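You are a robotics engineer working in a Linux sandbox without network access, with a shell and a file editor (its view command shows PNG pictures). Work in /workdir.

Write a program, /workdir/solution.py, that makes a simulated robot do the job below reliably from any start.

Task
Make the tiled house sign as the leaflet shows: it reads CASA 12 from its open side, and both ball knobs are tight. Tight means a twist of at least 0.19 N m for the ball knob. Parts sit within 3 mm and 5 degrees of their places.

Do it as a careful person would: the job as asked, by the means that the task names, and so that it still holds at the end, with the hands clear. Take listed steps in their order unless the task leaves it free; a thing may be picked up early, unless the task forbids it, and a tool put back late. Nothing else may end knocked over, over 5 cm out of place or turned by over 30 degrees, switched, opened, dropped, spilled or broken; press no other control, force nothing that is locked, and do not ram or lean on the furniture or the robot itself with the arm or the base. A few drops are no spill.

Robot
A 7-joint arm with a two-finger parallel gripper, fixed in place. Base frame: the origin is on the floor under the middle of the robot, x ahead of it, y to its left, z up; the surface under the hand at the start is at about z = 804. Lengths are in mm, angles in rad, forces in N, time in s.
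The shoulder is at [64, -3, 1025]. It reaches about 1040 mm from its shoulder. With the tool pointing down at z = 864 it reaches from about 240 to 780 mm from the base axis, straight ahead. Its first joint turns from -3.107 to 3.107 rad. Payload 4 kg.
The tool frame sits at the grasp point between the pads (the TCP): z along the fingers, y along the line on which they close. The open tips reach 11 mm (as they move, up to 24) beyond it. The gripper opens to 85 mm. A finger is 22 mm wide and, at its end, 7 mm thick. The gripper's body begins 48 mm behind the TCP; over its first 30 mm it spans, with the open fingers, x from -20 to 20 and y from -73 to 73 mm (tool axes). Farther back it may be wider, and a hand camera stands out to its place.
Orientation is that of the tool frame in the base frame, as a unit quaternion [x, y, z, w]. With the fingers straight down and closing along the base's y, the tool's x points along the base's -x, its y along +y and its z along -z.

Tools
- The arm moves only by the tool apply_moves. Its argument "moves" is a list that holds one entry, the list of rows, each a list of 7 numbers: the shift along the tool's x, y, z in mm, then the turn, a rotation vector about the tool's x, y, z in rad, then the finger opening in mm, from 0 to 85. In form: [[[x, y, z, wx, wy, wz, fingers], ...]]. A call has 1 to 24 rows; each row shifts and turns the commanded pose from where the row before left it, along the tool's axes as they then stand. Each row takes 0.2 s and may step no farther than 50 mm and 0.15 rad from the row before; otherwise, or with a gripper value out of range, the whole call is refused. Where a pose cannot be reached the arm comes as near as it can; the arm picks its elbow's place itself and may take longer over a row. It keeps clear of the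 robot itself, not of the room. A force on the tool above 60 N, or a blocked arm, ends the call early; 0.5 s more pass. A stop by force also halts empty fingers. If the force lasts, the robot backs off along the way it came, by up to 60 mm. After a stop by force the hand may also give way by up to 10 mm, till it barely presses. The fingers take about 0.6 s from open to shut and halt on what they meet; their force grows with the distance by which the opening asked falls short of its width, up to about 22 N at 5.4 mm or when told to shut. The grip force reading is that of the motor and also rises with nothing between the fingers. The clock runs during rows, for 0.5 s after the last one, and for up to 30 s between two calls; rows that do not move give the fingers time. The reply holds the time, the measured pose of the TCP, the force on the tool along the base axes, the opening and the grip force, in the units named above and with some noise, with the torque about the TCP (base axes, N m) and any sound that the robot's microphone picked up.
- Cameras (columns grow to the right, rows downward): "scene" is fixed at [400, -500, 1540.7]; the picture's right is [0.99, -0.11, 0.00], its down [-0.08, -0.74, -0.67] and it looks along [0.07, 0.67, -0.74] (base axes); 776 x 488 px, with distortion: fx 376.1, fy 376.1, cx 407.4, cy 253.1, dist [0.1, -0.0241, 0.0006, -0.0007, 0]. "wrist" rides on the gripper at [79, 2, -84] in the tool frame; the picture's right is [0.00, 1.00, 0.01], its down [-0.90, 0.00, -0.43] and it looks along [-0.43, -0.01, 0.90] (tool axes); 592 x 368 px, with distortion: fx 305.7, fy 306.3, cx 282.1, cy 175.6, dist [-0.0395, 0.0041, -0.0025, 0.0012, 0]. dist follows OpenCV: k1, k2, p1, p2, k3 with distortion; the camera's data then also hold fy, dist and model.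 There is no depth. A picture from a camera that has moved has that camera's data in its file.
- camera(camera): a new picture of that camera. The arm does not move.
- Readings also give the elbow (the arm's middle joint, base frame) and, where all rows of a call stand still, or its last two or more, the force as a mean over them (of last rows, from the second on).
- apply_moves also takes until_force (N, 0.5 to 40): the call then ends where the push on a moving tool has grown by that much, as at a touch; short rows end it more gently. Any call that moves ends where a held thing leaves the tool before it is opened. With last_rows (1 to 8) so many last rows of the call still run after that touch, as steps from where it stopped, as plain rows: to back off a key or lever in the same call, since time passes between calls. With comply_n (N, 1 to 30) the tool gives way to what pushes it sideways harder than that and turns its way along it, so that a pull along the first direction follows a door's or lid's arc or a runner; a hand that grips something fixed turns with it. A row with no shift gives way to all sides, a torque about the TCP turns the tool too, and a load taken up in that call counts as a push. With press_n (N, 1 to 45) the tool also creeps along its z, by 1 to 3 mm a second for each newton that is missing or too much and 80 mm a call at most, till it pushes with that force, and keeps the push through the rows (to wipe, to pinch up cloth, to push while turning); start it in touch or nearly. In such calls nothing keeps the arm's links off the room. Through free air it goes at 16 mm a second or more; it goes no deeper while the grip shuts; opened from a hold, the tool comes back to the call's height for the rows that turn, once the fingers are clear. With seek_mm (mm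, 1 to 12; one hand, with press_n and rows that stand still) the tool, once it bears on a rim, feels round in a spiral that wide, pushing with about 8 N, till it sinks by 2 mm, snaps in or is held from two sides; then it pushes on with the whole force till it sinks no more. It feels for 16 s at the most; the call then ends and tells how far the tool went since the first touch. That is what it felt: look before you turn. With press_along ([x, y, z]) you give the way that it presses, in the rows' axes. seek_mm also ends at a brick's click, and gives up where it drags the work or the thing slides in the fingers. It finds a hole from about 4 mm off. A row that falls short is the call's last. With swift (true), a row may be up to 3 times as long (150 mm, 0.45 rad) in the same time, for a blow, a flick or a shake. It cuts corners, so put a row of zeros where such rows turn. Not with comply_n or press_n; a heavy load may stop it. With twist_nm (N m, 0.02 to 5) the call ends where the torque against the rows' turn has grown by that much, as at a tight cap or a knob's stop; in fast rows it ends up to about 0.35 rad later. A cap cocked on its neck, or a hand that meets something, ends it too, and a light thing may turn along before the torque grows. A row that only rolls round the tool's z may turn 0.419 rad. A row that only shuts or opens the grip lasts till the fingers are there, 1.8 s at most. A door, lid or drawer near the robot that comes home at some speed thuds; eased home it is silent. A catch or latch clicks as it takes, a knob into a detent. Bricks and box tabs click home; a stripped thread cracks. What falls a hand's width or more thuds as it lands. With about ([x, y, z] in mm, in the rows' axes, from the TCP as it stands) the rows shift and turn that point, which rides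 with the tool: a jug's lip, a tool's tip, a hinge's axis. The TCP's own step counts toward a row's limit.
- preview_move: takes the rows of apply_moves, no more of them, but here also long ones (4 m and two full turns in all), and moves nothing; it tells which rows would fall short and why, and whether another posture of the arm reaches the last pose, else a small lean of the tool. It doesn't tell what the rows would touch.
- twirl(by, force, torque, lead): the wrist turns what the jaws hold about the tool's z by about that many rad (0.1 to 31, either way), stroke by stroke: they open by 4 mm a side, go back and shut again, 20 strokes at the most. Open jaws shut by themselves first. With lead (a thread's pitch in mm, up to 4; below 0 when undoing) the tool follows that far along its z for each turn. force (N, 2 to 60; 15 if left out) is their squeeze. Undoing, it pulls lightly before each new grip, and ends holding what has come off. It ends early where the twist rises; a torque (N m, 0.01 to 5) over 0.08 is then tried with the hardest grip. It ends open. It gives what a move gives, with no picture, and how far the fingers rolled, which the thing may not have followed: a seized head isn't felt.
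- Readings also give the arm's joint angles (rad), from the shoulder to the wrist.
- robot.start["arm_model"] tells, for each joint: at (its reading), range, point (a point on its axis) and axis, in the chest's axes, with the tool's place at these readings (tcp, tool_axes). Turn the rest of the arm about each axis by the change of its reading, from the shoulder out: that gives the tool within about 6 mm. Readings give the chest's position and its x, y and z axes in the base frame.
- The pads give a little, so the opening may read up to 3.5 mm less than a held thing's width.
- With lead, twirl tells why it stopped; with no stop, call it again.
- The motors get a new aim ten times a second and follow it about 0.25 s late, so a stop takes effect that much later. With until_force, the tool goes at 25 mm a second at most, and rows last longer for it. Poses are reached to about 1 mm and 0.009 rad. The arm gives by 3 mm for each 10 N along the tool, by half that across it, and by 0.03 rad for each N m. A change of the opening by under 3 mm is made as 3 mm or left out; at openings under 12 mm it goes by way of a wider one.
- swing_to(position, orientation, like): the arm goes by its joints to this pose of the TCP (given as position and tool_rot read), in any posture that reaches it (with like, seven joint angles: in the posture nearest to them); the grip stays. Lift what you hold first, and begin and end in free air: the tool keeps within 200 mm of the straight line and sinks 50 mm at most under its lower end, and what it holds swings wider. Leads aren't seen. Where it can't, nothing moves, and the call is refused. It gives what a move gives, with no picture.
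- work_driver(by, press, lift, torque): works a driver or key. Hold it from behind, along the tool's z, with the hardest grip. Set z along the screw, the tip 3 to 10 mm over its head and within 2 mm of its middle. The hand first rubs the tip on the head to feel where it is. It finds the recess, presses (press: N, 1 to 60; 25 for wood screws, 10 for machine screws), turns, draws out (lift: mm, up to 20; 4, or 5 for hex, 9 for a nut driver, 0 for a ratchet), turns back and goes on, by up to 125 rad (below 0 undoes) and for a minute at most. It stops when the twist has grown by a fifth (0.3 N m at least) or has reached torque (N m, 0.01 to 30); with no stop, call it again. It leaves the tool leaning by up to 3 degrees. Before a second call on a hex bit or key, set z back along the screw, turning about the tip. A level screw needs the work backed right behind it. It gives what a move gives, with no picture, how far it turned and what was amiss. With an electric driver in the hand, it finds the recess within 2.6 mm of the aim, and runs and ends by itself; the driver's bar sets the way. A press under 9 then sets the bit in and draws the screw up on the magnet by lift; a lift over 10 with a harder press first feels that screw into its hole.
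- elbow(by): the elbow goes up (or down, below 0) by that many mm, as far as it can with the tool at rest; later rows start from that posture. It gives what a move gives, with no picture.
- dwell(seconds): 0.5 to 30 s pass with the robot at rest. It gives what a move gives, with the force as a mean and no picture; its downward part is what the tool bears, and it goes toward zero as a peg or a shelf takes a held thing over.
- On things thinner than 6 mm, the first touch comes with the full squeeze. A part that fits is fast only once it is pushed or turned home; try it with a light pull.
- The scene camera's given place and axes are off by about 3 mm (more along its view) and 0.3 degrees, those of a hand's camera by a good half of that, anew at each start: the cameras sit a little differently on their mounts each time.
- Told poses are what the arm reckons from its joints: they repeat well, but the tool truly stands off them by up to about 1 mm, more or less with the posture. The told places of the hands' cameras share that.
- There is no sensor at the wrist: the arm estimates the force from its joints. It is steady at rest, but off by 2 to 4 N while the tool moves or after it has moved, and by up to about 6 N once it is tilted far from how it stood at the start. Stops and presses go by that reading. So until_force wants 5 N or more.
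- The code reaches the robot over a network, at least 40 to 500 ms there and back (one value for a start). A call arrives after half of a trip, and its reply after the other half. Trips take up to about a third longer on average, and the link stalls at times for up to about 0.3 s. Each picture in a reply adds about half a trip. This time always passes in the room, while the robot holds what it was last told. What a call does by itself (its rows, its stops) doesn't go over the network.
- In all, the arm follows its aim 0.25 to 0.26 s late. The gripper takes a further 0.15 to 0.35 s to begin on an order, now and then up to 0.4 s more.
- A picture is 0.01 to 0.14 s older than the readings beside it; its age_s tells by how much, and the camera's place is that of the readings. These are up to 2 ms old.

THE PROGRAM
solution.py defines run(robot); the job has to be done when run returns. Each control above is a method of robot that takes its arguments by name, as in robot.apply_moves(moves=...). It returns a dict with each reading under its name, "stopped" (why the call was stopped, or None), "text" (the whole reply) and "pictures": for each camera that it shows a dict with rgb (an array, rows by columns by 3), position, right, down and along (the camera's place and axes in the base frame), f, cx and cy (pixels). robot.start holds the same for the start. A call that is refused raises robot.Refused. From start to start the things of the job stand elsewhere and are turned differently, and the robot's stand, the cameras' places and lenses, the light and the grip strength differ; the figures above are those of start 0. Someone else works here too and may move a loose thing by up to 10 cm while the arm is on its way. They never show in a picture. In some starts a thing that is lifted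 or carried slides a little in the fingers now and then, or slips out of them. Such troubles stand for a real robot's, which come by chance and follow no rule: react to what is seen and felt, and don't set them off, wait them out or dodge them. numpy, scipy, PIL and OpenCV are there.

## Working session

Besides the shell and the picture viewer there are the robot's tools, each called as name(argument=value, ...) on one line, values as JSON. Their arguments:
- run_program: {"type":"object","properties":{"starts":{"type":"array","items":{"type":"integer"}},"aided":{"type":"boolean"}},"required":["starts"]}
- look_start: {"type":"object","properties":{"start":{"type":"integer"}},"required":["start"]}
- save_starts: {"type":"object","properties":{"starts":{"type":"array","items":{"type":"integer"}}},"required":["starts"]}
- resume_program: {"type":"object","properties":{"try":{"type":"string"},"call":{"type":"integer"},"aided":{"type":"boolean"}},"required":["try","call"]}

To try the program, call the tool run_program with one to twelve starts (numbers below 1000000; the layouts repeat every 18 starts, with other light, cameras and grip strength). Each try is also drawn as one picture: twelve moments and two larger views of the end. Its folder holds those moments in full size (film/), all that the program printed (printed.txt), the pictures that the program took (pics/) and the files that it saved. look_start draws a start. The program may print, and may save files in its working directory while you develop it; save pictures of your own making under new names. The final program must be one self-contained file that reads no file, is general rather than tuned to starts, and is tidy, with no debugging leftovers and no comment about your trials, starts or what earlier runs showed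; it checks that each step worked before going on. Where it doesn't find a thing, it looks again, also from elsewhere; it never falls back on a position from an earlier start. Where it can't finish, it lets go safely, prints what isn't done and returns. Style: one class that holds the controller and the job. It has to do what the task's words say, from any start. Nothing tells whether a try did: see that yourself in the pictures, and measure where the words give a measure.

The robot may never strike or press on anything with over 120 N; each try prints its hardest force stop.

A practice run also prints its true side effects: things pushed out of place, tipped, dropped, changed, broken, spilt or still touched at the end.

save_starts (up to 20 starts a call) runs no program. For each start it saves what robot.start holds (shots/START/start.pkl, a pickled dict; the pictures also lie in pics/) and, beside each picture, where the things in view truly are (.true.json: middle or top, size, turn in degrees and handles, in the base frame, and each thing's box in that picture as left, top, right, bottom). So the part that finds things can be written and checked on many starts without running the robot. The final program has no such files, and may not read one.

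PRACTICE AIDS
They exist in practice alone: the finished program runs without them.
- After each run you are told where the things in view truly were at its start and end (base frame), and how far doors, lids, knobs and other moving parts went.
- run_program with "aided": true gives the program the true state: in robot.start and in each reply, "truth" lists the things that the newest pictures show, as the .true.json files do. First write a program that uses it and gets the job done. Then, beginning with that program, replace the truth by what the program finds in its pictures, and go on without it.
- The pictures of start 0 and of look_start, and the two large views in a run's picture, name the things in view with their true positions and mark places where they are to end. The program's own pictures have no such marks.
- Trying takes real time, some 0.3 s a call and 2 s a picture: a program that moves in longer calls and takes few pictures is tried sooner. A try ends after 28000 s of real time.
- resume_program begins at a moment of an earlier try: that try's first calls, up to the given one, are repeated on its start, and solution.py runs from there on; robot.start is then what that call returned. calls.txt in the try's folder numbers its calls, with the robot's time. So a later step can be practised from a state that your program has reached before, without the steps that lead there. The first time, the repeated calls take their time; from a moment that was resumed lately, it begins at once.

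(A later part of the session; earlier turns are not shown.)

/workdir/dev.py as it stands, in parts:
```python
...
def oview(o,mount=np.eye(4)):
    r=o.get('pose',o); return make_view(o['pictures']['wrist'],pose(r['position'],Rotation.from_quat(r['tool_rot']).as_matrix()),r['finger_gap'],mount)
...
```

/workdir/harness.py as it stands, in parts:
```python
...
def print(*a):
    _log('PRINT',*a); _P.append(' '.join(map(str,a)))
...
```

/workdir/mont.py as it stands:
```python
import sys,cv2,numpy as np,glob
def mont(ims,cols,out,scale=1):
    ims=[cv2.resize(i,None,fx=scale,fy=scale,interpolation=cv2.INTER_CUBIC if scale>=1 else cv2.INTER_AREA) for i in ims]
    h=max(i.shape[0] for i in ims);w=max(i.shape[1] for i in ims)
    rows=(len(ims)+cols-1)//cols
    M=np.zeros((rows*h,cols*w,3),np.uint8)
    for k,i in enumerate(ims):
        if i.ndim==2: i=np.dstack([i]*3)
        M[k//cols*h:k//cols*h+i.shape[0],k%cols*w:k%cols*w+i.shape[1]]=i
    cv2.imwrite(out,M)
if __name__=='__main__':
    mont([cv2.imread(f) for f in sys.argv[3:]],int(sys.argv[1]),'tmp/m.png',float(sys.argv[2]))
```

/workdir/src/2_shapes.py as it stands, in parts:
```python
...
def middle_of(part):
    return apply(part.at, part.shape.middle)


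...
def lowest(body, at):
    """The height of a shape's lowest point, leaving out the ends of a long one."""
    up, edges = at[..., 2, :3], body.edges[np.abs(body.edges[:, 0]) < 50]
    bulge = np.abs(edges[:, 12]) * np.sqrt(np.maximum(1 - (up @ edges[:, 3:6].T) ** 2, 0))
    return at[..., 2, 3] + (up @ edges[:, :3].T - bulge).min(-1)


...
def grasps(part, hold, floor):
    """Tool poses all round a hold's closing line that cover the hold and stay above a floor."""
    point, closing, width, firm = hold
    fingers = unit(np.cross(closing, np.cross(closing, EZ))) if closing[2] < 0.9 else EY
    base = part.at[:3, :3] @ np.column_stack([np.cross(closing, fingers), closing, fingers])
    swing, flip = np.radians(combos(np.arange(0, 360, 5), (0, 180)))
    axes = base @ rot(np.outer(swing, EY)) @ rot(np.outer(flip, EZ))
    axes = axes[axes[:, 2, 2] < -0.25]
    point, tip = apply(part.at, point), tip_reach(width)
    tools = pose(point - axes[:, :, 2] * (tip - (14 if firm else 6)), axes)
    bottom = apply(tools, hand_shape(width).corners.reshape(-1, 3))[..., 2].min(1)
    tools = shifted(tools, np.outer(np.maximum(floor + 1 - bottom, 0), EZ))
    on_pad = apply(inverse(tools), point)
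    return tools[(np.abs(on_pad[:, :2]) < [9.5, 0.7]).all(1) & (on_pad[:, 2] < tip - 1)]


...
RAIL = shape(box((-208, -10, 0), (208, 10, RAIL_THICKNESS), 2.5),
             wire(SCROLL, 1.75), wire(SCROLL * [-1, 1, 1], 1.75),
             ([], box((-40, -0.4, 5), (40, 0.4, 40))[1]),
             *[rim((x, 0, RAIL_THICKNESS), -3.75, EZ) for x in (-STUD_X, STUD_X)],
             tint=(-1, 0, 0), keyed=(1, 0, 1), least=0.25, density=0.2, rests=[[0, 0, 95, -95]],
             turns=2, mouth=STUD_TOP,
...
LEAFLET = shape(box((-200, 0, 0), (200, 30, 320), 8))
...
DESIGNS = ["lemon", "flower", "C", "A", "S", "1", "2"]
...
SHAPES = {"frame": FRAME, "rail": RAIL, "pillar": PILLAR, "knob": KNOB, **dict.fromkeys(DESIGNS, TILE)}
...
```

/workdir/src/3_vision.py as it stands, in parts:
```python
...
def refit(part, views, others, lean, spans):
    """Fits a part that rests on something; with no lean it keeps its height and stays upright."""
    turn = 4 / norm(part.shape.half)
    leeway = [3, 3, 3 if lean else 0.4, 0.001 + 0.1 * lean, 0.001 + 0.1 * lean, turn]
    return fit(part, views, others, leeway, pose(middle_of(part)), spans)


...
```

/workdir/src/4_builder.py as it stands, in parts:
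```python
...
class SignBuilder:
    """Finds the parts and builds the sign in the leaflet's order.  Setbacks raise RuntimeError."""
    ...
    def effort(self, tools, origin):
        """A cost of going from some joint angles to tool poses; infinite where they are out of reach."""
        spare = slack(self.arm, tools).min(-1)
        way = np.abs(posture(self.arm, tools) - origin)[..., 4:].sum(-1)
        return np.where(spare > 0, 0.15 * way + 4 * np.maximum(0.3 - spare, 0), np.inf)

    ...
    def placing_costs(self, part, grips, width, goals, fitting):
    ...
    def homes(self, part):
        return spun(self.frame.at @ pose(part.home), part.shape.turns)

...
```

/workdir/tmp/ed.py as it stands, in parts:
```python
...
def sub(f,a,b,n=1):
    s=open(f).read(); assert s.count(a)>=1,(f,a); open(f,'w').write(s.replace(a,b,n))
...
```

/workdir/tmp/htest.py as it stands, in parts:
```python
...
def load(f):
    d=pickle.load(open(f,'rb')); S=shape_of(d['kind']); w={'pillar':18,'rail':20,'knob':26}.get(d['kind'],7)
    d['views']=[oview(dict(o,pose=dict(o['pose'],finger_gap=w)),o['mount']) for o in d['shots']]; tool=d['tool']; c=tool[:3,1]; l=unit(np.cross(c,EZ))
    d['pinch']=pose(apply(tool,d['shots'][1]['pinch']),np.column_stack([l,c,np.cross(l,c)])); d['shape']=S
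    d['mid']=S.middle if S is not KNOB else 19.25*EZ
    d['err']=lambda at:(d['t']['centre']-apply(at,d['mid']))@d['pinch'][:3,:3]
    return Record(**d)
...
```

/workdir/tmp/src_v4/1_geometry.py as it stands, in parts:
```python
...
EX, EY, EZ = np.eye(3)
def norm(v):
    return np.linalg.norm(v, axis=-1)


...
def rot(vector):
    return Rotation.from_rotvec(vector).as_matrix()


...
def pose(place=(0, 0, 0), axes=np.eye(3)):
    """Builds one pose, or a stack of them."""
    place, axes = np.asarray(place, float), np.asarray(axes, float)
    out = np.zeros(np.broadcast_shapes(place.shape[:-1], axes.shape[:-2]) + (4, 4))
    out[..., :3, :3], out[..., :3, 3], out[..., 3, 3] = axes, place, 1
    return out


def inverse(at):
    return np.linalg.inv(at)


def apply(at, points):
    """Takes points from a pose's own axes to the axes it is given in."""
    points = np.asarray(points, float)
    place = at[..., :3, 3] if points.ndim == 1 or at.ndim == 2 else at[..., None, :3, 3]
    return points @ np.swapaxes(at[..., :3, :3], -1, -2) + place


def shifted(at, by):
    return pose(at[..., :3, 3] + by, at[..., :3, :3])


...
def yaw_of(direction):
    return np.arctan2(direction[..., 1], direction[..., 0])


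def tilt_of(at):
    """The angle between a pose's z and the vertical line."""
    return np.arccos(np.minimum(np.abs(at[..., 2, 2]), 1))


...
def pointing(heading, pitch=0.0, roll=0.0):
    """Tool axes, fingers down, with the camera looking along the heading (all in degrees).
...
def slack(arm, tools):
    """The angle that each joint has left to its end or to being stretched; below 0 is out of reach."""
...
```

```bash
cd /workdir && cat lq.sh lg.sh tmp/ed.py tmp/mk.py tmp/tr.py tmp/v.py; grep -n "work_on rail" runs/024_start6/log.txt | head -3; ./lq.sh 024_start6 'work_on rail' 1 30
```

```text
#!/bin/bash
# lq.sh run pattern nth lines : short log
./lg.sh $1 "$2" $3 2000 400 | grep -v -E '^> (still|plan|seek|release|pick)|^< (still|insert)' | awk '!/^ #/ || /uf|seek|stopp|reach|twirl|PIC|REFU/' | sed -E "s/'press_along.*\}//; s/: the force on the tool ch.*//; s/mean force: [^ ]*//; s/ Mz [^ ]*//; s/^ #[0-9]+ PIC/PIC/" | awk '/^PIC/{printf "p%s ",$2;next}{print}' | sed "s,np.float64,,g" | cut -c1-${5:-170} | head -$4
#!/bin/bash
# lg.sh run 'pattern' nth lines
awk -v p="$2" -v n="$3" -v m="$4" '$0~p{c++} c>=n&&k<m{print;k++}' runs/$1/log.txt | sed -e "s/'until_force'/uf/; s/q3,7/q/; s/np.float64//; s/, /,/g; s/ apply//; s/  */ /g; s/the push on the tool grew.*/PUSH/" | cut -c1-${5:-150}
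V='src/3_vision.py'; S='src/2_shapes.py'; B='src/4_builder.py'; G='src/1_geometry.py'
def sub(f,a,b,n=1):
    s=open(f).read(); assert s.count(a)>=1,(f,a); open(f,'w').write(s.replace(a,b,n))
def redef(f,name,text):
    """replace def name (top level or method) by text"""
    import re
    L=open(f).read().split('\n'); i=[k for k,l in enumerate(L) if re.match(r'\s*def %s\('%name,l)]; assert len(i)==1,(name,i); i=i[0]
    ind=len(L[i])-len(L[i].lstrip()); j=i+1
    while j<len(L) and (not L[j].strip() or len(L[j])-len(L[j].lstrip())>ind): j+=1
    e=j
    while not L[j-1].strip(): j-=1
    L[i:(j if text.strip() else e)]=text.strip('\n').split('\n') if text.strip() else []; open(f,'w').write('\n'.join(L))
import sys,pickle
# mk.py run call body.py -> tmp/x.py with checkpoint
ck=pickle.load(open('runs/%s/ck.pkl'%sys.argv[1],'rb'))
if len(sys.argv)==2: print(sorted(ck)); sys.exit()
open('tmp/x.py','w').write('\n_CKB=%r\n'%ck[int(sys.argv[2])]+open(sys.argv[3]).read())
import pickle,sys
S=pickle.load(open('runs/%s/shots.pkl'%sys.argv[1],'rb'))
seen={}
for k in eval('__import__("numpy").r_['+sys.argv[2]+']'):
    for t in S[k]['truth'] or []:
        seen[(t['name'],round(t['centre'][0]/5),round(t['centre'][1]/5))]=t
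for t in seen.values(): print(t['name'],t['centre'],t.get('yaw'),t.get('tilt',''),t.get('size') if len(sys.argv)>3 else '')
exec(open('/workdir/dev.py').read())
S=pickle.load(open(glob.glob('runs/'+sys.argv[1])[0]+'/shots.pkl','rb')); sc=int(sys.argv[3]); ims=[]
for k in eval('np.r_['+sys.argv[2]+']'):
    o=S[k]; v=oview(o,o['mount']); P=[Record(kind=a,at=b,shape=shape_of(a)) for a,b,h in o['parts']]
    im=draw(v,[] if 'raw' in sys.argv else P,sc,gamma=.7,mask=False)
    if 'mid' in sys.argv: im=im[:,200*sc:370*sc].copy()
    cv2.putText(im,str(k),(5,15),0,.5,(0,255,0),1); ims.append(im)
mont(ims,int(sys.argv[4]),'tmp/m.png')
668:> work_on rail (0, 0, 82.5) call 452
686:> work_on rail (0, 0, 82.5) call 461
704:> work_on rail (0, 0, 82.5) call 470
> work_on rail (0,0,82.5) call 452
> find rail call 452
p96 p97 p98  fit rail 0.80 [-0.26 0.12 0.16] [ -0.5 -24.8 -2. ]
< find 0.6s True [580.42 72.9 823.4 ] tilt 10.7 in frame [ -19.25 -119.35 17.12]
! plan_grasp RuntimeError('the hand cannot get at it') 
! pick RuntimeError('the hand cannot get at it') 
! work_on RuntimeError('the hand cannot get at it') 
PRINT rail: the hand cannot get at it
> work_on rail (0,0,82.5) call 461
> find rail call 461
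p99 p100 p101  fit rail 0.80 [ 0.02 0.04 -0.13] [ 1.1 -0.8 0.6]
< find 0.6s True [580.45 72.95 823.27] tilt 10.7 in frame [ -19.3 -119.31 16.99]
! plan_grasp RuntimeError('the hand cannot get at it') 
! pick RuntimeError('the hand cannot get at it') 
! work_on RuntimeError('the hand cannot get at it') 
PRINT rail: the hand cannot get at it
> work_on rail (0,0,82.5) call 470
> find rail call 470
p102 p103 p104  fit rail 0.80 [-0.02 0.55 -0.28] [-8.6 5.5 0.5]
< find 0.6s True [580.32 73.33 823. ] tilt 10.8 in frame [ -19.68 -119.42 16.73]
! plan_grasp RuntimeError('the hand cannot get at it') 
! pick RuntimeError('the hand cannot get at it') 
! work_on RuntimeError('the hand cannot get at it') 
PRINT rail: the hand cannot get at it
> work_on rail (0,0,82.5) call 479
> find rail call 479
p105 p106 p107  fit rail 0.76 [ 0.22 -0.68 -0.78] [13. 18.8 -0.9]
< find 0.6s True [580.18 72.9 822.31] tilt 12.1 in frame [ -19.27 -119.59 16.04]
! plan_grasp RuntimeError('the hand cannot get at it') 
! pick RuntimeError('the hand cannot get at it') 
```

```bash
cd /workdir && python3 tmp/v.py 024_start6 96,97,98 2 2 && python3 tmp/tr.py 024_start6 96,97,98 s | grep -i -E "rail|rest"; grep -n "rail" runs/024_start6/log.txt | head -5
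```

```text
top rail [585.0, 72.0, 844.0] -84.0 12 [416.0, 20.0, 42.0]
rail rest [541.0, 38.0, 815.0] -105.0 180 [260.0, 50.0, 18.0]
45:> seek rail    (280, 640) call 52
46:< seek 28.9s [('rail', np.float64(0.88), [581.0, 73.0, 823.0], 5)]
668:> work_on rail (0, 0, 82.5) call 452
669:> find rail call 452
676:> still_there rail  call 461
```

View /workdir/tmp/m.png

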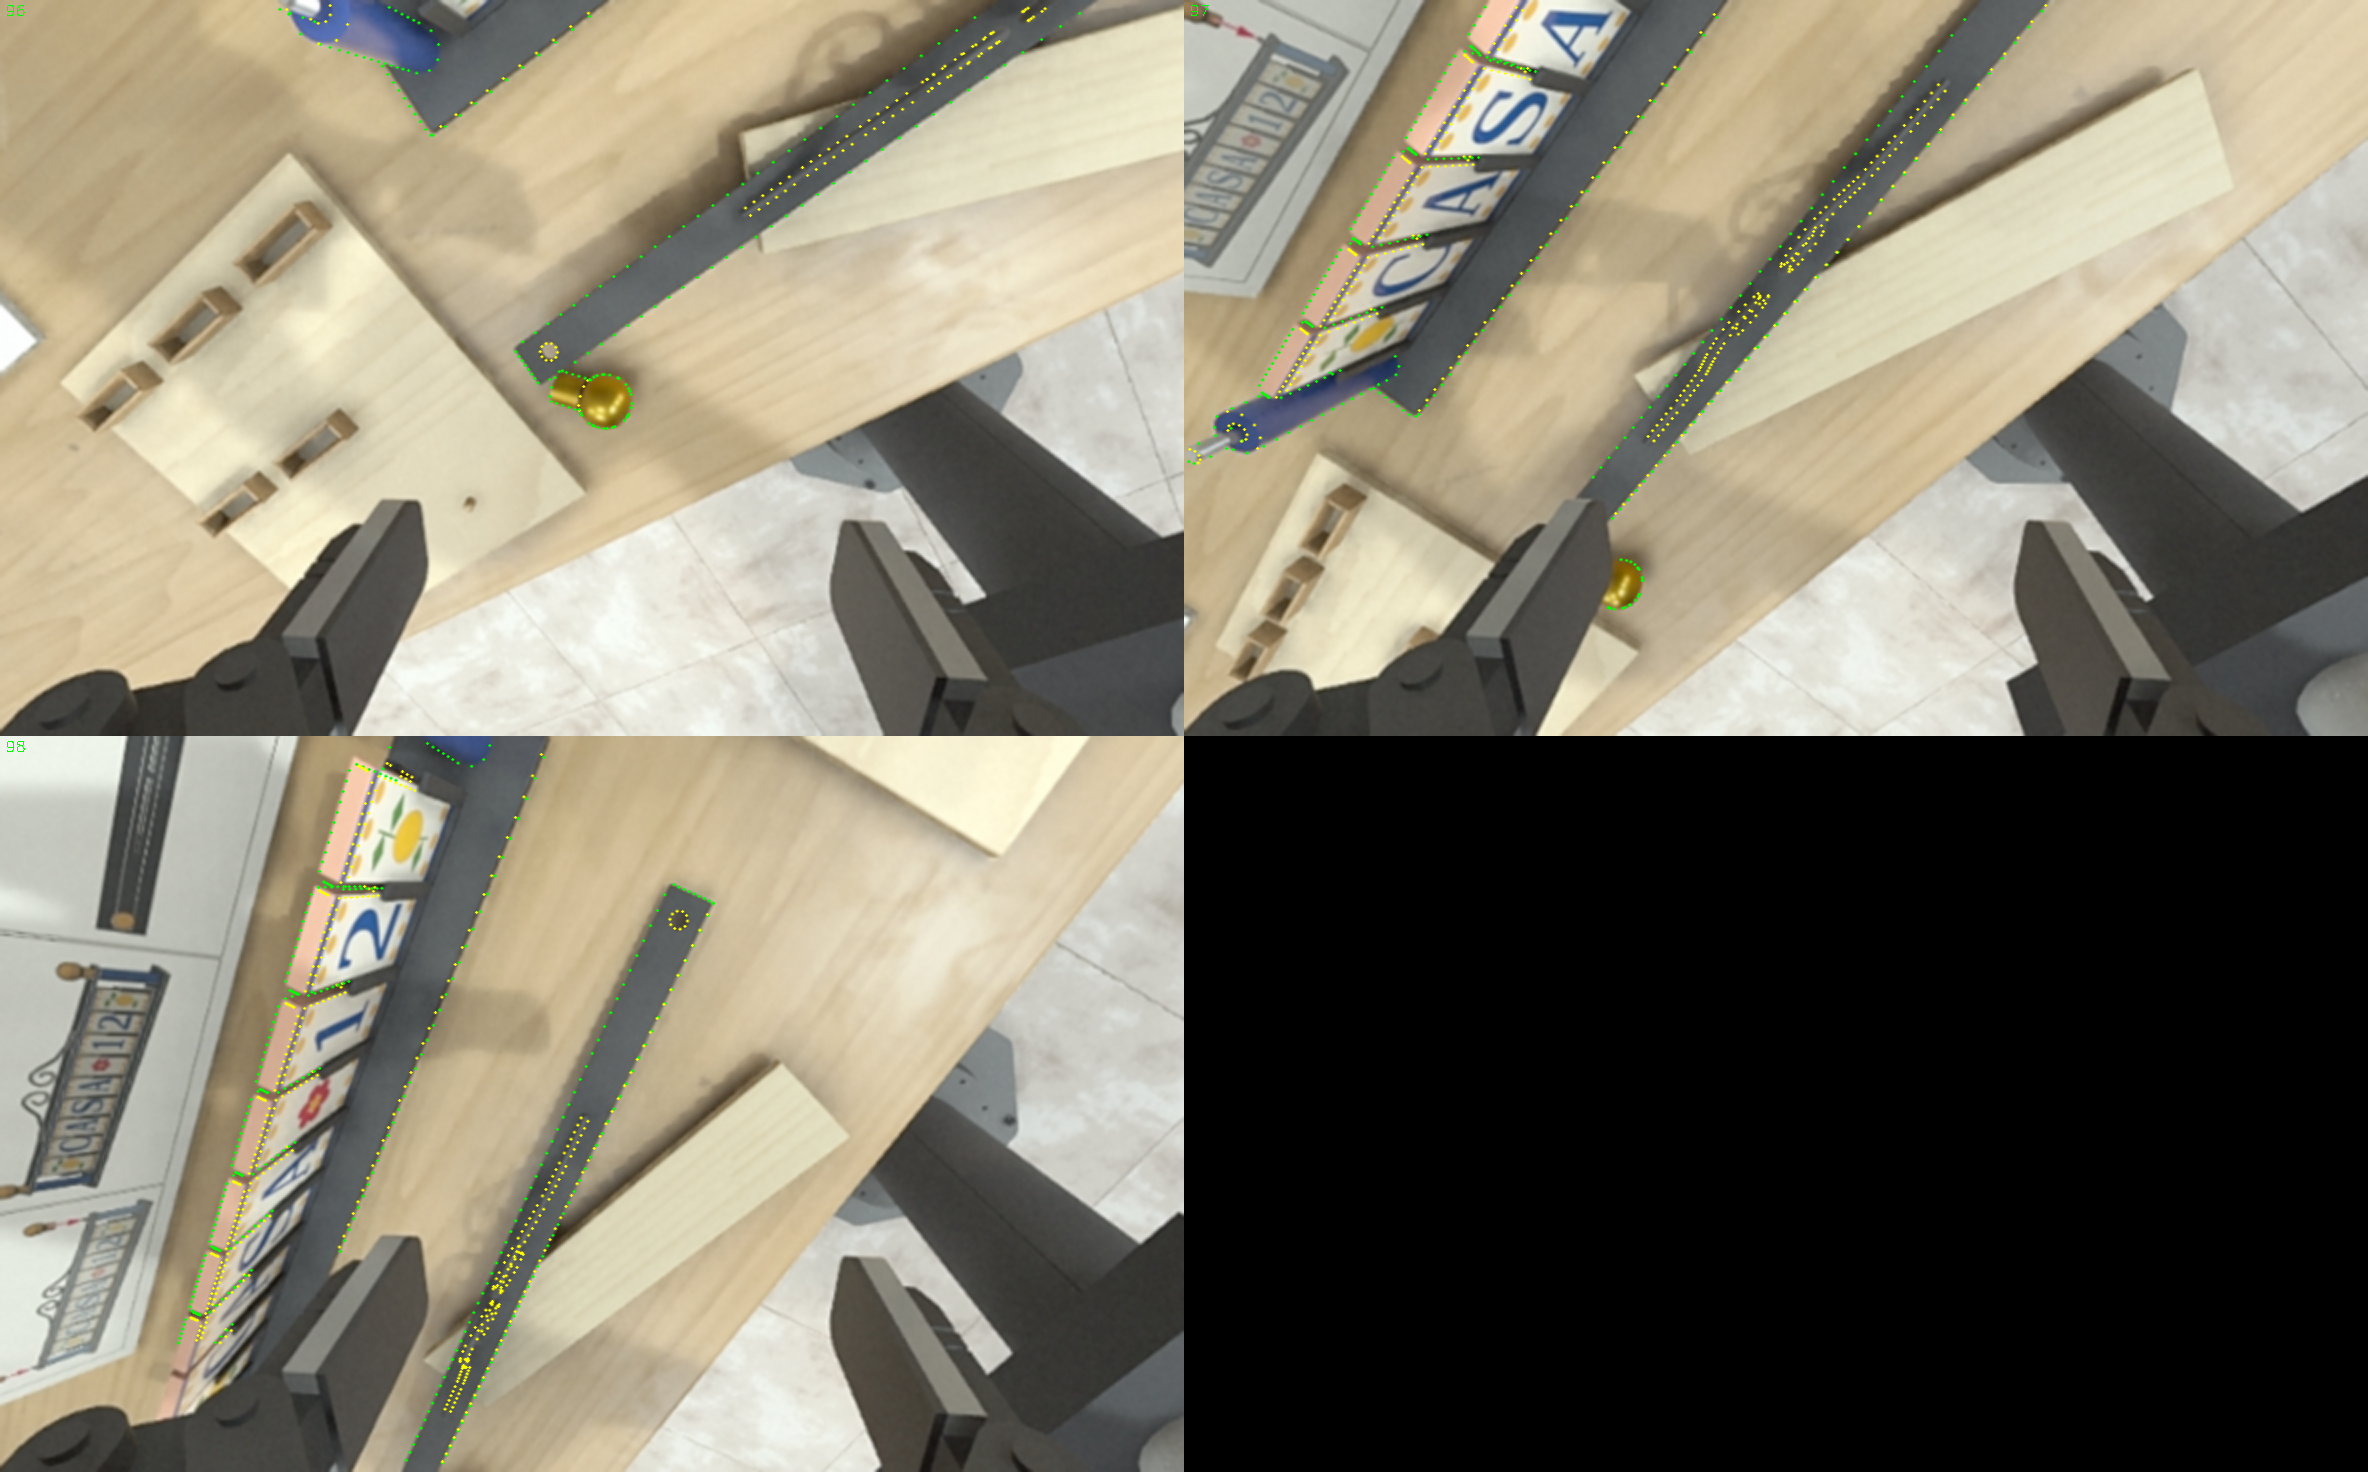

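```bash
cd /workdir && cat dev.py | head -60; cat tmp/a4.py; python3 tmp/mk.py 024_start6
```

```text
import glob,pickle,sys,time,os
os.chdir('/workdir')
sys.path.insert(0,'/workdir')
for f in sorted(glob.glob('src/[0-8]_*.py')): exec(compile(open(f).read(),f,'exec'),globals())
from mont import mont
np.set_printoptions(suppress=True,precision=2,linewidth=170)
KIND={'sign frame':'frame','top rail':'rail','pillar':'pillar','ball knob':'knob','letter s tile':'S','letter a tile':'A','letter c tile':'C','number one tile':'1','number two tile':'2','lemon tile':'lemon','flower tile':'flower'}
STARTS=[0,1,2,3,4,5,6,9,12,13,14,17]
def shape_of(k): return dict(frame=FRAME,rail=RAIL,pillar=PILLAR,knob=KNOB).get(k,TILE)
def oview(o,mount=np.eye(4)):
    r=o.get('pose',o); return make_view(o['pictures']['wrist'],pose(r['position'],Rotation.from_quat(r['tool_rot']).as_matrix()),r['finger_gap'],mount)
def true_part(t):
    k=KIND[t['name']]; S=shape_of(k); c=np.array(t['centre'],float); R=rot(EZ*np.radians(t['yaw']+(180 if k=='knob' and t.get('tilt',0)>30 else 0)))
    if k=='knob':
        R=rot(EZ*np.radians(t['yaw']))@rot(EX*np.radians(t.get('tilt',0))); return Record(kind=k,shape=S,at=pose(c-R@[0,0,19],R),t=t)
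    return Record(kind=k,shape=S,at=pose([c[0],c[1],t['foot_top_z'][0]],R),t=t)
def true_parts(T):
    out=[]
    for t in T:
        if t['name'] in KIND and not any(o.t['name']==t['name'] and norm(np.subtract(o.t['centre'],t['centre']))<5 for o in out): out.append(true_part(t))
    return out
def draw(view,parts,s=2,crop=None,mask=True,gamma=1):
    im=cv2.resize(np.uint8(255*(view.rgb[...,::-1]/255)**gamma),None,fx=s,fy=s,interpolation=cv2.INTER_CUBIC)
    if mask: cv2.drawContours(im,[c*s+s//2 for c in cv2.findContours(np.uint8(view.free),cv2.RETR_LIST,cv2.CHAIN_APPROX_SIMPLE)[0]],-1,(255,128,0),1)
    for p in parts:
        f=find_edges(p,view,[q for q in parts if q is not p],3)
        for uv,sd in zip(project(view,f.points),f.side): cv2.circle(im,tuple(np.int32(((uv+.5)*s-.5)*16)),14,(0,255,0) if sd else (0,255,255),-1,cv2.LINE_AA,4)
    if crop is not None:
        c,w,h=crop; u,v=project(view,c)*s; im=cv2.getRectSubPix(im,(w,h),(float(u),float(v)))
    return im
def dataset(s,cal=True):
    d=pickle.load(open('runs/011_start%d/shots.pkl'%s,'rb')); M,P=pickle.load(open('tmp/fit%d.pkl'%s,'rb'))
    return d,{k:oview(d[k],M if cal else np.eye(4)) for k in d if k!='things'},[Record(kind=k,at=a,shape=shape_of(k)) for k,a in P]
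__name__='x'; exec(open('/workdir/tmp/a2.py').read())
def built(s):
    b,P=fake(s); b.parts=[b.frame]+[Record(kind=k,shape=SHAPES[k],at=b.frame.at@pose(h),home=h) for k,h in STEPS[:12]]; K=[p for p in P if p.kind=='knob']
    for k in K: k.misses=[]; k.home=None
    b.parts+=K; b.joints=np.array([0,.6,0,1.2,0,1.3,0]); return b,K
if len(sys.argv)>1:
  for s in eval(sys.argv[1]):
    b,K=built(s); out=[]
    for _,h in STEPS[12:]:
        k=b.choose('knob',h); k.home=h; b.views=[b.v0]; goals=b.stopovers(k)
        try:
            p=b.plan_grasp(k,goals[:48],False); g=inverse(p.tool)@k.at; c=b.placing_costs(k,g,26,goals,False)
            out.append('%s cost %.1f tilt %d->%d'%(apply(inverse(b.site),middle_of(k)).round(),p.cost,np.degrees(tilt_of(p.tool)),np.degrees(tilt_of(goals[c.argmin()]@inverse(g)))))
            if p.cost>7: print((inverse(b.site)@p.tool)[:3].round(2),p.play,[round(clearance(hand_shape(26+p.play),shifted(p.tool,np.outer([0,15,35,60],EZ)),x),1) for x in (b.others(k),b.scenery)],slack(b.arm,p.tool))
        except RuntimeError as e: out.append('%s NONE'%apply(inverse(b.site),middle_of(k)).round())
        k.at=goals[24]
        try: p=b.plan_grasp(k,b.homes(k),True); out.append('fit %.1f'%p.cost)
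        except RuntimeError as e: out.append('fit NONE r=%d'%norm((b.homes(k)[0,:3,3]-b.arm.shoulder)[:2]))
        k.at=b.homes(k)[0]
    print(s,*out)
[115, 140, 144, 168, 172, 196, 200, 224, 228, 252, 256, 268, 295, 299, 325, 329, 353, 357, 383, 387, 421, 424, 448, 452, 461, 470, 479, 488, 497, 506, 515, 524, 533, 542, 551, 560, 569, 578, 587, 596, 605, 614, 623, 632]
```

```bash
cd /workdir && cat > tmp/off.py <<'E'
exec(open('/workdir/dev.py').read())
def offline(run,call):
    d=pickle.loads(pickle.load(open('runs/%s/ck.pkl'%run,'rb'))[call]); b=SignBuilder.__new__(SignBuilder); b.rng=np.random.default_rng(0); b.held=None; b.views=[]
    P=d.pop('parts'); vars(b).update(d); b.parts=[]
    for p in P:
        h=p.pop('held'); b.parts.append(Record(shape=SHAPES[p['kind']],**{'named':True,'tight':False,**p}))
        if h: b.held=b.parts[-1]
        if p['kind']=='frame': b.frame=b.parts[-1]
    b.scenery=[Record(shape=LEAFLET,at=b.site@pose((0,70,0),rot(-EX*np.pi/6)))]; b.joints=np.array([0,.6,0,1.2,0,1.3,0]); b.tool=pose([500,0,1000],pointing(0))
    return b
def shots(run):
    return pickle.load(open('runs/%s/shots.pkl'%run,'rb'))
def vw(S,ks): return [oview(S[k],S[k]['mount']) for k in ks]
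E
cat > tmp/t1.py <<'E'
exec(open('/workdir/tmp/off.py').read())
b=offline('024_start6',461); r=[p for p in b.parts if p.kind=='rail'][0]; print(r.at,b.frame.at,b.bench)
hold=RAIL.holds[0]; floor=np.clip(lowest(RAIL,r.at),b.bench,b.bench+9)
T=grasps(r,hold,floor); print(len(T))
on=b.placing_costs(r,inverse(T)[:,None]@r.at,20,b.homes(r),True)
for t,o in zip(T,on):
    if tilt_of(t)<.7: print(t[:3,2],b.effort(t,b.joints),o, slack(b.arm,b.homes(r)@inverse(r.at)@t).min(-1))
E
python3 tmp/t1.py
```

```text
[[ -0.11  -0.98   0.18 580.42]
 [  0.99  -0.12  -0.05  72.9 ]
 [  0.07   0.17   0.98 823.4 ]
 [  0.     0.     0.     1.  ]] [[  0.05   1.     0.   700.55]
 [ -1.     0.05   0.    59.39]
 [  0.     0.     1.   806.27]
 [  0.     0.     0.     1.  ]] 806.273941678414
0
```

```bash
cd /workdir && python3 - <<'E'
exec(open('tmp/ed.py').read())
sub(S,'''    tools = shifted(tools, np.outer(np.maximum(floor + 1 - bottom, 0), EZ))
    on_pad = apply(inverse(tools), point)
    return tools[(np.abs(on_pad[:, :2]) < [9.5, 0.7]).all(1) & (on_pad[:, 2] < tip - 1)]''','''    upward = EZ - axes[:, 2:, 1] * axes[:, :, 1]
    tools = shifted(tools, upward * (np.maximum(floor + 1 - bottom, 0) / (upward[:, 2] + 1e-6))[:, None])
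    on_pad = apply(inverse(tools), point)
    return tools[(np.abs(on_pad[:, 0]) < 9.5) & (on_pad[:, 2] < tip - 1)]''')
E
python3 tmp/t1.py | tail -20; ./lg.sh 024_start9 'work_on 1 ' 1 45 190
```

```text
[-0.1  -0.45 -0.89] 0.35672870406022666 [1.43 1.47] [0.53 0.44]
[-0.1  -0.45 -0.89] 0.24257482504970038 [1.27 1.28] [0.53 0.44]
[-0.09 -0.53 -0.85] 0.3811709546364595 [1.58 1.61] [0.49 0.4 ]
[-0.09 -0.53 -0.85] 0.24988929166907453 [1.39 1.41] [0.49 0.4 ]
[-0.07 -0.6  -0.8 ] 0.4048413976781823 [1.73 1.92] [0.46 0.35]
[-0.07 -0.6  -0.8 ] 0.25790415797720123 [1.52 1.7 ] [0.46 0.35]
[-0.21  0.61 -0.76] 0.26279741746419666 [1.4  1.39] [0.4 0.5]
[-0.21  0.61 -0.76] 0.4151507942750046 [1.61 1.57] [0.4 0.5]
[-0.21  0.54 -0.82] 0.25521572142586163 [1.28 1.27] [0.44 0.53]
[-0.21  0.54 -0.82] 0.39149013569844693 [1.47 1.43] [0.44 0.53]
[-0.21  0.46 -0.86] 0.24831059023164936 [1.17 1.17] [0.48 0.55]
[-0.21  0.46 -0.86] 0.3670899966235687 [1.34 1.3 ] [0.48 0.55]
[-0.2   0.39 -0.9 ] 0.24725509269274412 [1.08 1.08] [0.51 0.58]
[-0.2   0.39 -0.9 ] 0.34716342396702066 [1.22 1.19] [0.51 0.58]
[-0.2   0.31 -0.93] 0.24986686551574763 [1.01 1.02] [0.55 0.59]
[-0.2   0.31 -0.93] 0.32962093809765886 [1.13 1.09] [0.55 0.59]
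[-0.19  0.22 -0.96] 0.251753301304271 [0.95 0.97] [0.57 0.6 ]
[-0.19  0.22 -0.96] 0.31022578549613156 [1.04 1.01] [0.57 0.6 ]
[-0.19  0.14 -0.97] 0.2528113996724478 [0.91 0.93] [0.59 0.61]
[-0.19  0.14 -0.97] 0.2890981398939062 [0.97 0.94] [0.59 0.61]
> work_on 1 (78.0,0,6.0) call 235
> find 1 call 235
 #236 409.7 12 [597.2,-295.8,998.4] F [1.4,0.5,0.4] Mz 0.07 gap 85.2 q 0.143 -2.51
 #238 PIC 47
> still_there 1 call 238
 fit tile 0.54 [-0.33 0.17 0.01] [ 0. 0.1 -108.4]
< still_there 0.0s True
< find 0.2s True [ 629.95 -294.89 814.49] tilt 0.1 in frame [417.26 -26.55 6.93]
> pick 1 call 238
> plan_grasp 1 call 238
< plan_grasp 0.0s ((1.3),16,'tilt',0)
 #239 414.2 11 [629.6,-294.6,945.5] F [1.5,1.1,1.0] Mz -0.06 gap 22.8 q -0.113 -1.335
 #240 415.8 1 [630.3,-296.0,926.3] F [1.7,0.5,0.2] Mz -0.09 gap 22.8 q -0.11 -1.333
 #241 416.8 swing [630.2,-294.6,927.7] F [1.9,-0.8,0.5] Mz -0.05 gap 22.8 q -0.11 -1.335
 #243 PIC 48
> still_there 1 call 243
 fit tile 0.61 [1.11 0.49 0.11] [ -0.1 -0.2 142.5]
< still_there 0.0s True
 #244 420.7 8 {uf: 6.0} [630.2,-294.8,891.8] F [2.2,0.9,2.5] Mz -0.17 gap 22.8 q -0.105 -1.337
 #245 422.2 2 [630.2,-294.8,891.9] F [2.4,0.6,1.9] Mz -0.14 gap 7.2 q -0.105 -1.337 mean force: [2.37,0.63,2.07]
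 #246 423.9 5 {uf: 18.0} [629.8,-295.2,916.4] F [1.3,1.2,-0.5] Mz -0.09 gap 6.8 q -0.101 -1.332
> insert 1 call 246
 #247 425.4 3 [630.5,-295.1,1011.2] F [1.4,1.2,1.6] Mz -0.05 gap 6.8 q -0.086 -1.314
 #248 428.5 8 [544.3,34.7,1013.7] F [1.3,1.9,0.4] Mz -0.01 gap 6.8 q -0.209 -1.597
 #250 PIC 49
 #251 431.9 2 [613.9,46.1,1013.9] F [1.3,-0.3,0.3] Mz -0.06 gap 6.8 q -0.182 -1.602
 #253 PIC 50
 fit tile 0.81 [0. 0.02 0. ] [-2.8 -0. -0.1]
 hand 1 0.81 [-0.54 0.02 0.91] [-2.8 1.7 -0.1] foot [-0.65 -0.17 0.91]
 fit frame 0.72 [ 0.08 0.06 -0. ] [0. 0. 0.1]
 #254 434.7 swing [614.7,45.9,962.5] F [1.7,1.5,1.9] Mz -0.08 gap 6.8 q -0.307 -1.667
 #255 436.4 5 {uf: 6.0} [614.8,45.0,941.1] F [1.6,0.7,0.1] Mz -0.02 gap 6.8 q -0.298 -1.67
 #256 438.5 7 {uf: 6.0} [614.6,45.1,931.6] F [2.1,0.8,1.2] Mz -0.12 gap 6.8 q -0.295 -1.672
 #257 441.0 9 {uf: 6.0} [614.4,45.7,890.3] F [1.8,1.7,0.1] Mz -0.07 gap 6.8 q -0.278 -1.681
> release call 257
 #258 442.4 2 [614.4,45.6,890.4] F [1.8,1.7,0.4] Mz -0.07 gap 18.8 q -0.278 -1.681 mean force: [1.85,1.7,0.36]
 #259 444.5 3 [614.4,45.6,919.6] F [1.6,1.5,-0.3] Mz -0.09 gap 18.8 q -0.278 -1.669
> work_on 1 (78.0,0,6.0) call 259
> find 1 call 259
 #260 446.0 1 [614.3,45.2,945.6] F [1.8,0.4,1.2] Mz -0.05 gap 85.2 q -0.307 -1.672
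 #261 448.1 7 [546.4,99.2,981.4] F [1.5,1.9,0.3] Mz -0.09 gap 85.2 q -0.086 -2.597
 #263 PIC 51
> still_there 1 call 263
 fit tile 0.80 [-0.21 -0.39 0.03] [ 0. 0. -5.9]
< still_there 0.0s True
```

```bash
cd /workdir && for k in 47 48 49 52; do echo p$k; python3 tmp/tr.py 024_start9 $k | grep -E "\-[123][0-9][0-9]\.0, "; done; python3 tmp/v.py 024_start9 47,48,52,49 2 2
```

```text
p47
lemon tile [617.0, -240.0, 853.0] -81.0 0 
number one tile [631.0, -295.0, 853.0] -94.0 0 
pillar [480.0, -162.0, 854.0] 174.0 0 
ball knob [443.0, -190.0, 822.0] -117.0 99 
right tile rack [556.0, -223.0, 823.0] -94.0 0 
p48
lemon tile [617.0, -240.0, 853.0] -81.0 0 
number one tile [631.0, -295.0, 853.0] -94.0 0 
pillar [480.0, -162.0, 854.0] 174.0 0 
ball knob [443.0, -190.0, 822.0] -117.0 99 
right tile rack [556.0, -223.0, 823.0] -94.0 0 
p49
lemon tile [581.0, -241.0, 819.0] -88.0 90 
pillar [535.0, -121.0, 824.0] -41.0 90 
ball knob [445.0, -184.0, 821.0] -90.0 96 
p52
lemon tile [581.0, -241.0, 819.0] -88.0 90 
pillar [535.0, -121.0, 824.0] -41.0 90 
ball knob [445.0, -184.0, 821.0] -90.0 96 
```

View /workdir/tmp/m.png

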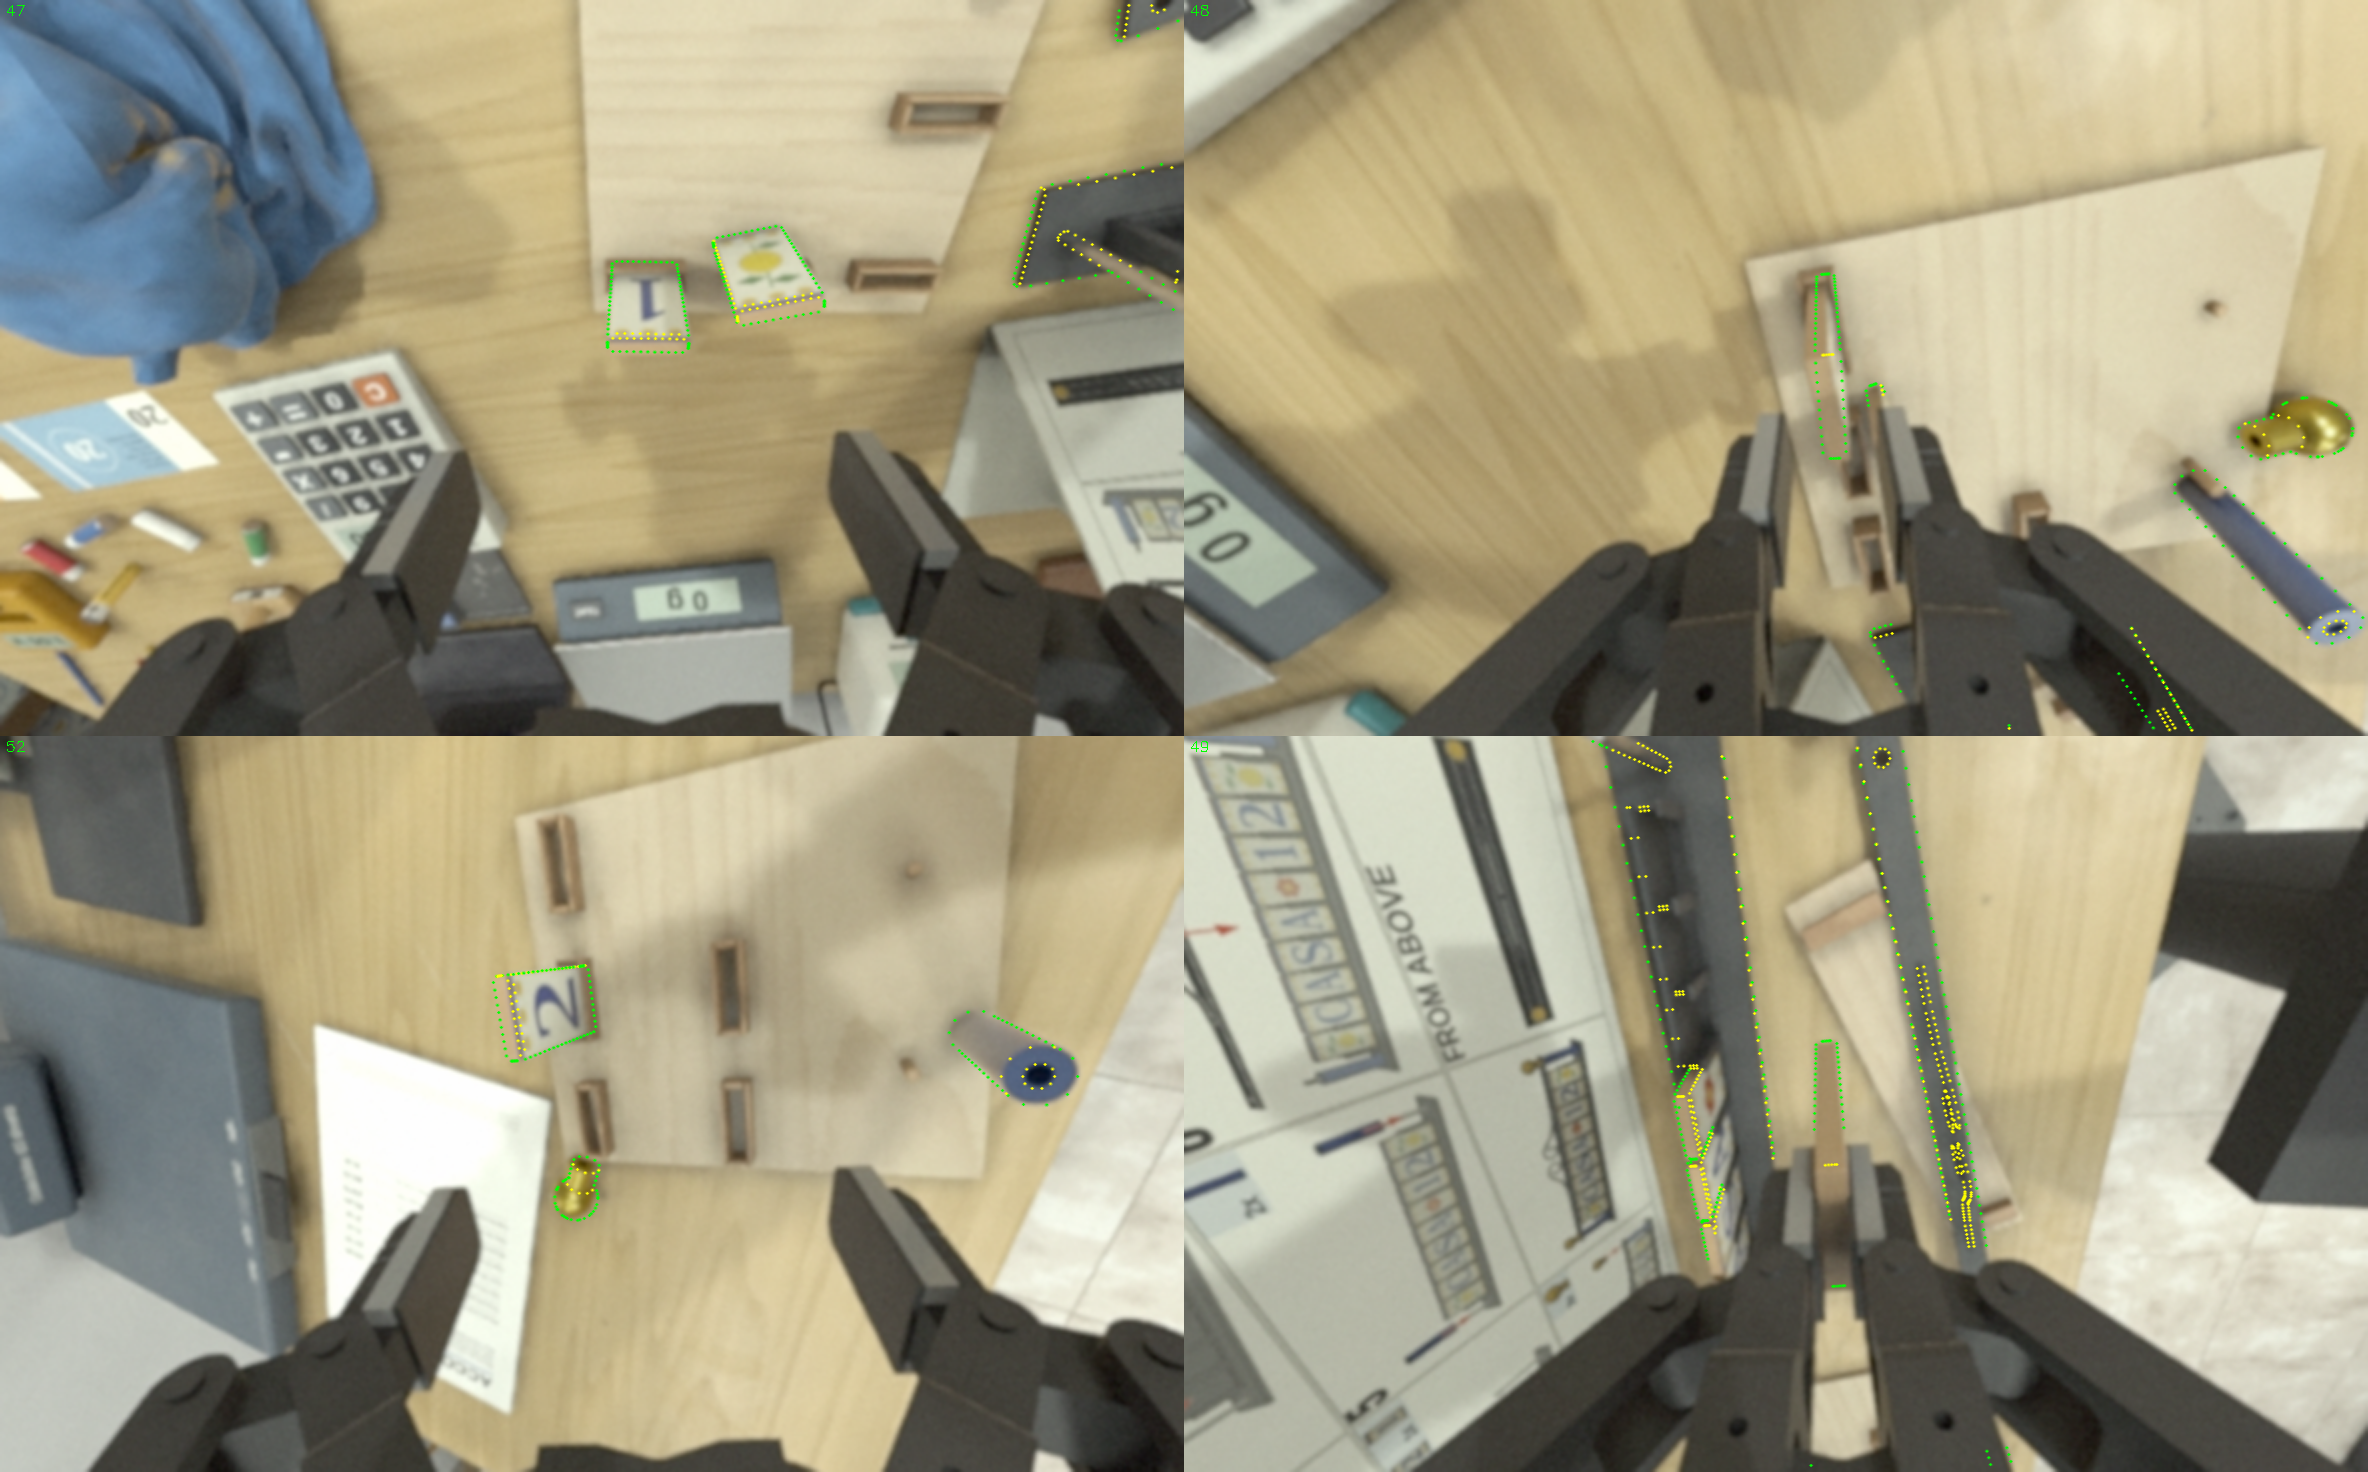

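```bash
cd /workdir && cat > tmp/pset.py <<'E'
exec(open('/workdir/tmp/off.py').read())
os.makedirs('tmp/pick',exist_ok=True)
for run in sorted(sum([glob.glob('runs/'+a) for a in sys.argv[1:]],[])):
    run=run[5:]; S=shots(run); L=open('runs/%s/log.txt'%run).read().split('\n'); out=[]; pics=[]; mode=None; nsur=None
    for l in L:
        w=l.split()
        if l.startswith('> find '): pics=[]; kind=w[2]; mode='find'
        elif l.startswith('< find ') and 'True' in l: at=np.array(l.split('[')[1].split(']')[0].split(),float)
        elif l.startswith('> plan_grasp'): mode='grasp'
        elif ' PIC ' in l:
            k=int(w[2])
            if mode=='find':
                pics.append(k); nsur=nsur or k
            elif mode=='grasp':
                mode=None; P=S[pics[0]]['parts']; i=min([j for j in range(len(P)) if P[j][0]==kind],key=lambda j:norm(P[j][1][:3,3]-at))
                T=[t for q in pics+[k] for t in S[q]['truth'] or [] if KIND.get(t['name'])==kind]; c=apply(P[i][1],SHAPES[kind].middle)
                if T:
                    t=min(T,key=lambda t:norm(t['centre']-c))
                    if norm(t['centre']-c)<15: out.append(dict(run=run,kind=kind,i=i,parts=P,t=t,close=[S[q] for q in pics],pre=S[k],ks=pics+[k]))
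    pickle.dump((out,S[:nsur]),open('tmp/pick/%s.pkl'%run,'wb')); print(run,len(out),nsur)
E
python3 tmp/pset.py '022_*' '024_*'
cat > tmp/ptest.py <<'E'
exec(open('/workdir/tmp/off.py').read())
R={}
for f in sorted(glob.glob('tmp/pick/*.pkl')):
    C,SV=pickle.load(open(f,'rb'))
    for c in C:
        if c['kind'] not in DESIGNS or c['t'].get('tilt',0)>3: continue
        P=[Record(kind=a,at=b,shape=SHAPES[a]) for a,b,h in c['parts']]; p=P.pop(c['i']); at=p.at; M=c['pre']['mount']
        cl=[oview(o,M) for o in c['close']]; pre=[oview(c['pre'],M)]
        if c is C[0] or 'sv' not in globals() or last!=f: sv=[oview(o,M) for o in SV]; last=f
        def err(n,s=0): R.setdefault(n,[]).append([*((middle_of(p)-c['t']['centre'])@at[:3,:2]),(np.degrees(yaw_of(p.at[:3,0]))-c['t']['yaw']+90)%180-90,s]); 
        R.setdefault('id',[]).append((c['run'],c['ks']))
        err('survey')
        s=refit(p,cl,P,0,(6,4,3)); err('close',s)
        s=refit(p,pre,P,0,(6,4,3)); err('then pre',s)
        p.at=at; s=refit(p,cl+pre,P,0,(6,4,3)); err('both',s)
        p.at=at; s=refit(p,cl+sv,P,0,(4,3)); err('sv+close',s)
        p.at=at; s=refit(p,cl+pre+sv,P,0,(4,3)); err('all',s)
ids=R.pop('id')
for n,e in R.items():
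    e=np.array(e); print(n,len(e),'sd',e.std(0),'max',np.abs(e).max(0),'min s %.2f'%e[:,3].min(),np.sort(np.abs(e[:,2]))[-6:],ids[np.abs(e[:,2]).argmax()])
E
python3 tmp/ptest.py
```

```text
022_start1 16 15
022_start13 18 35
022_start2 16 15
022_start3 16 15
022_start5 16 15
022_start6 7 35
024_start0 3 35
024_start13 18 35
024_start16 17 15
024_start17 17 15
024_start6 11 35
024_start9 8 15
survey 99 sd [0.37 0.48 0.54 0.  ] max [0.85 2.09 1.35 0.  ] min s 0.00 [1.01 1.11 1.14 1.25 1.32 1.35] ('022_start2', [30, 31])
close 99 sd [0.53 0.65 1.13 0.11] max [3.24 2.93 7.35 0.86] min s 0.42 [1.43 1.76 2.55 3.4  4.91 7.35] ('024_start9', [47, 48])
then pre 99 sd [0.76 0.34 0.6  0.06] max [5.07 1.21 1.44 0.86] min s 0.55 [1.21 1.27 1.31 1.32 1.4  1.44] ('024_start13', [40, 41])
both 99 sd [0.44 0.34 0.57 0.08] max [2.07 1.18 1.34 0.85] min s 0.52 [1.16 1.18 1.22 1.24 1.29 1.34] ('024_start13', [40, 41])
sv+close 99 sd [0.36 0.46 0.52 0.08] max [0.86 2.03 1.33 0.77] min s 0.45 [0.99 1.03 1.14 1.17 1.22 1.33] ('022_start5', [45, 46])
all 99 sd [0.35 0.43 0.47 0.07] max [0.85 1.99 1.29 0.78] min s 0.47 [0.86 0.9  0.91 0.94 1.1  1.29] ('024_start9', [42, 43])
```

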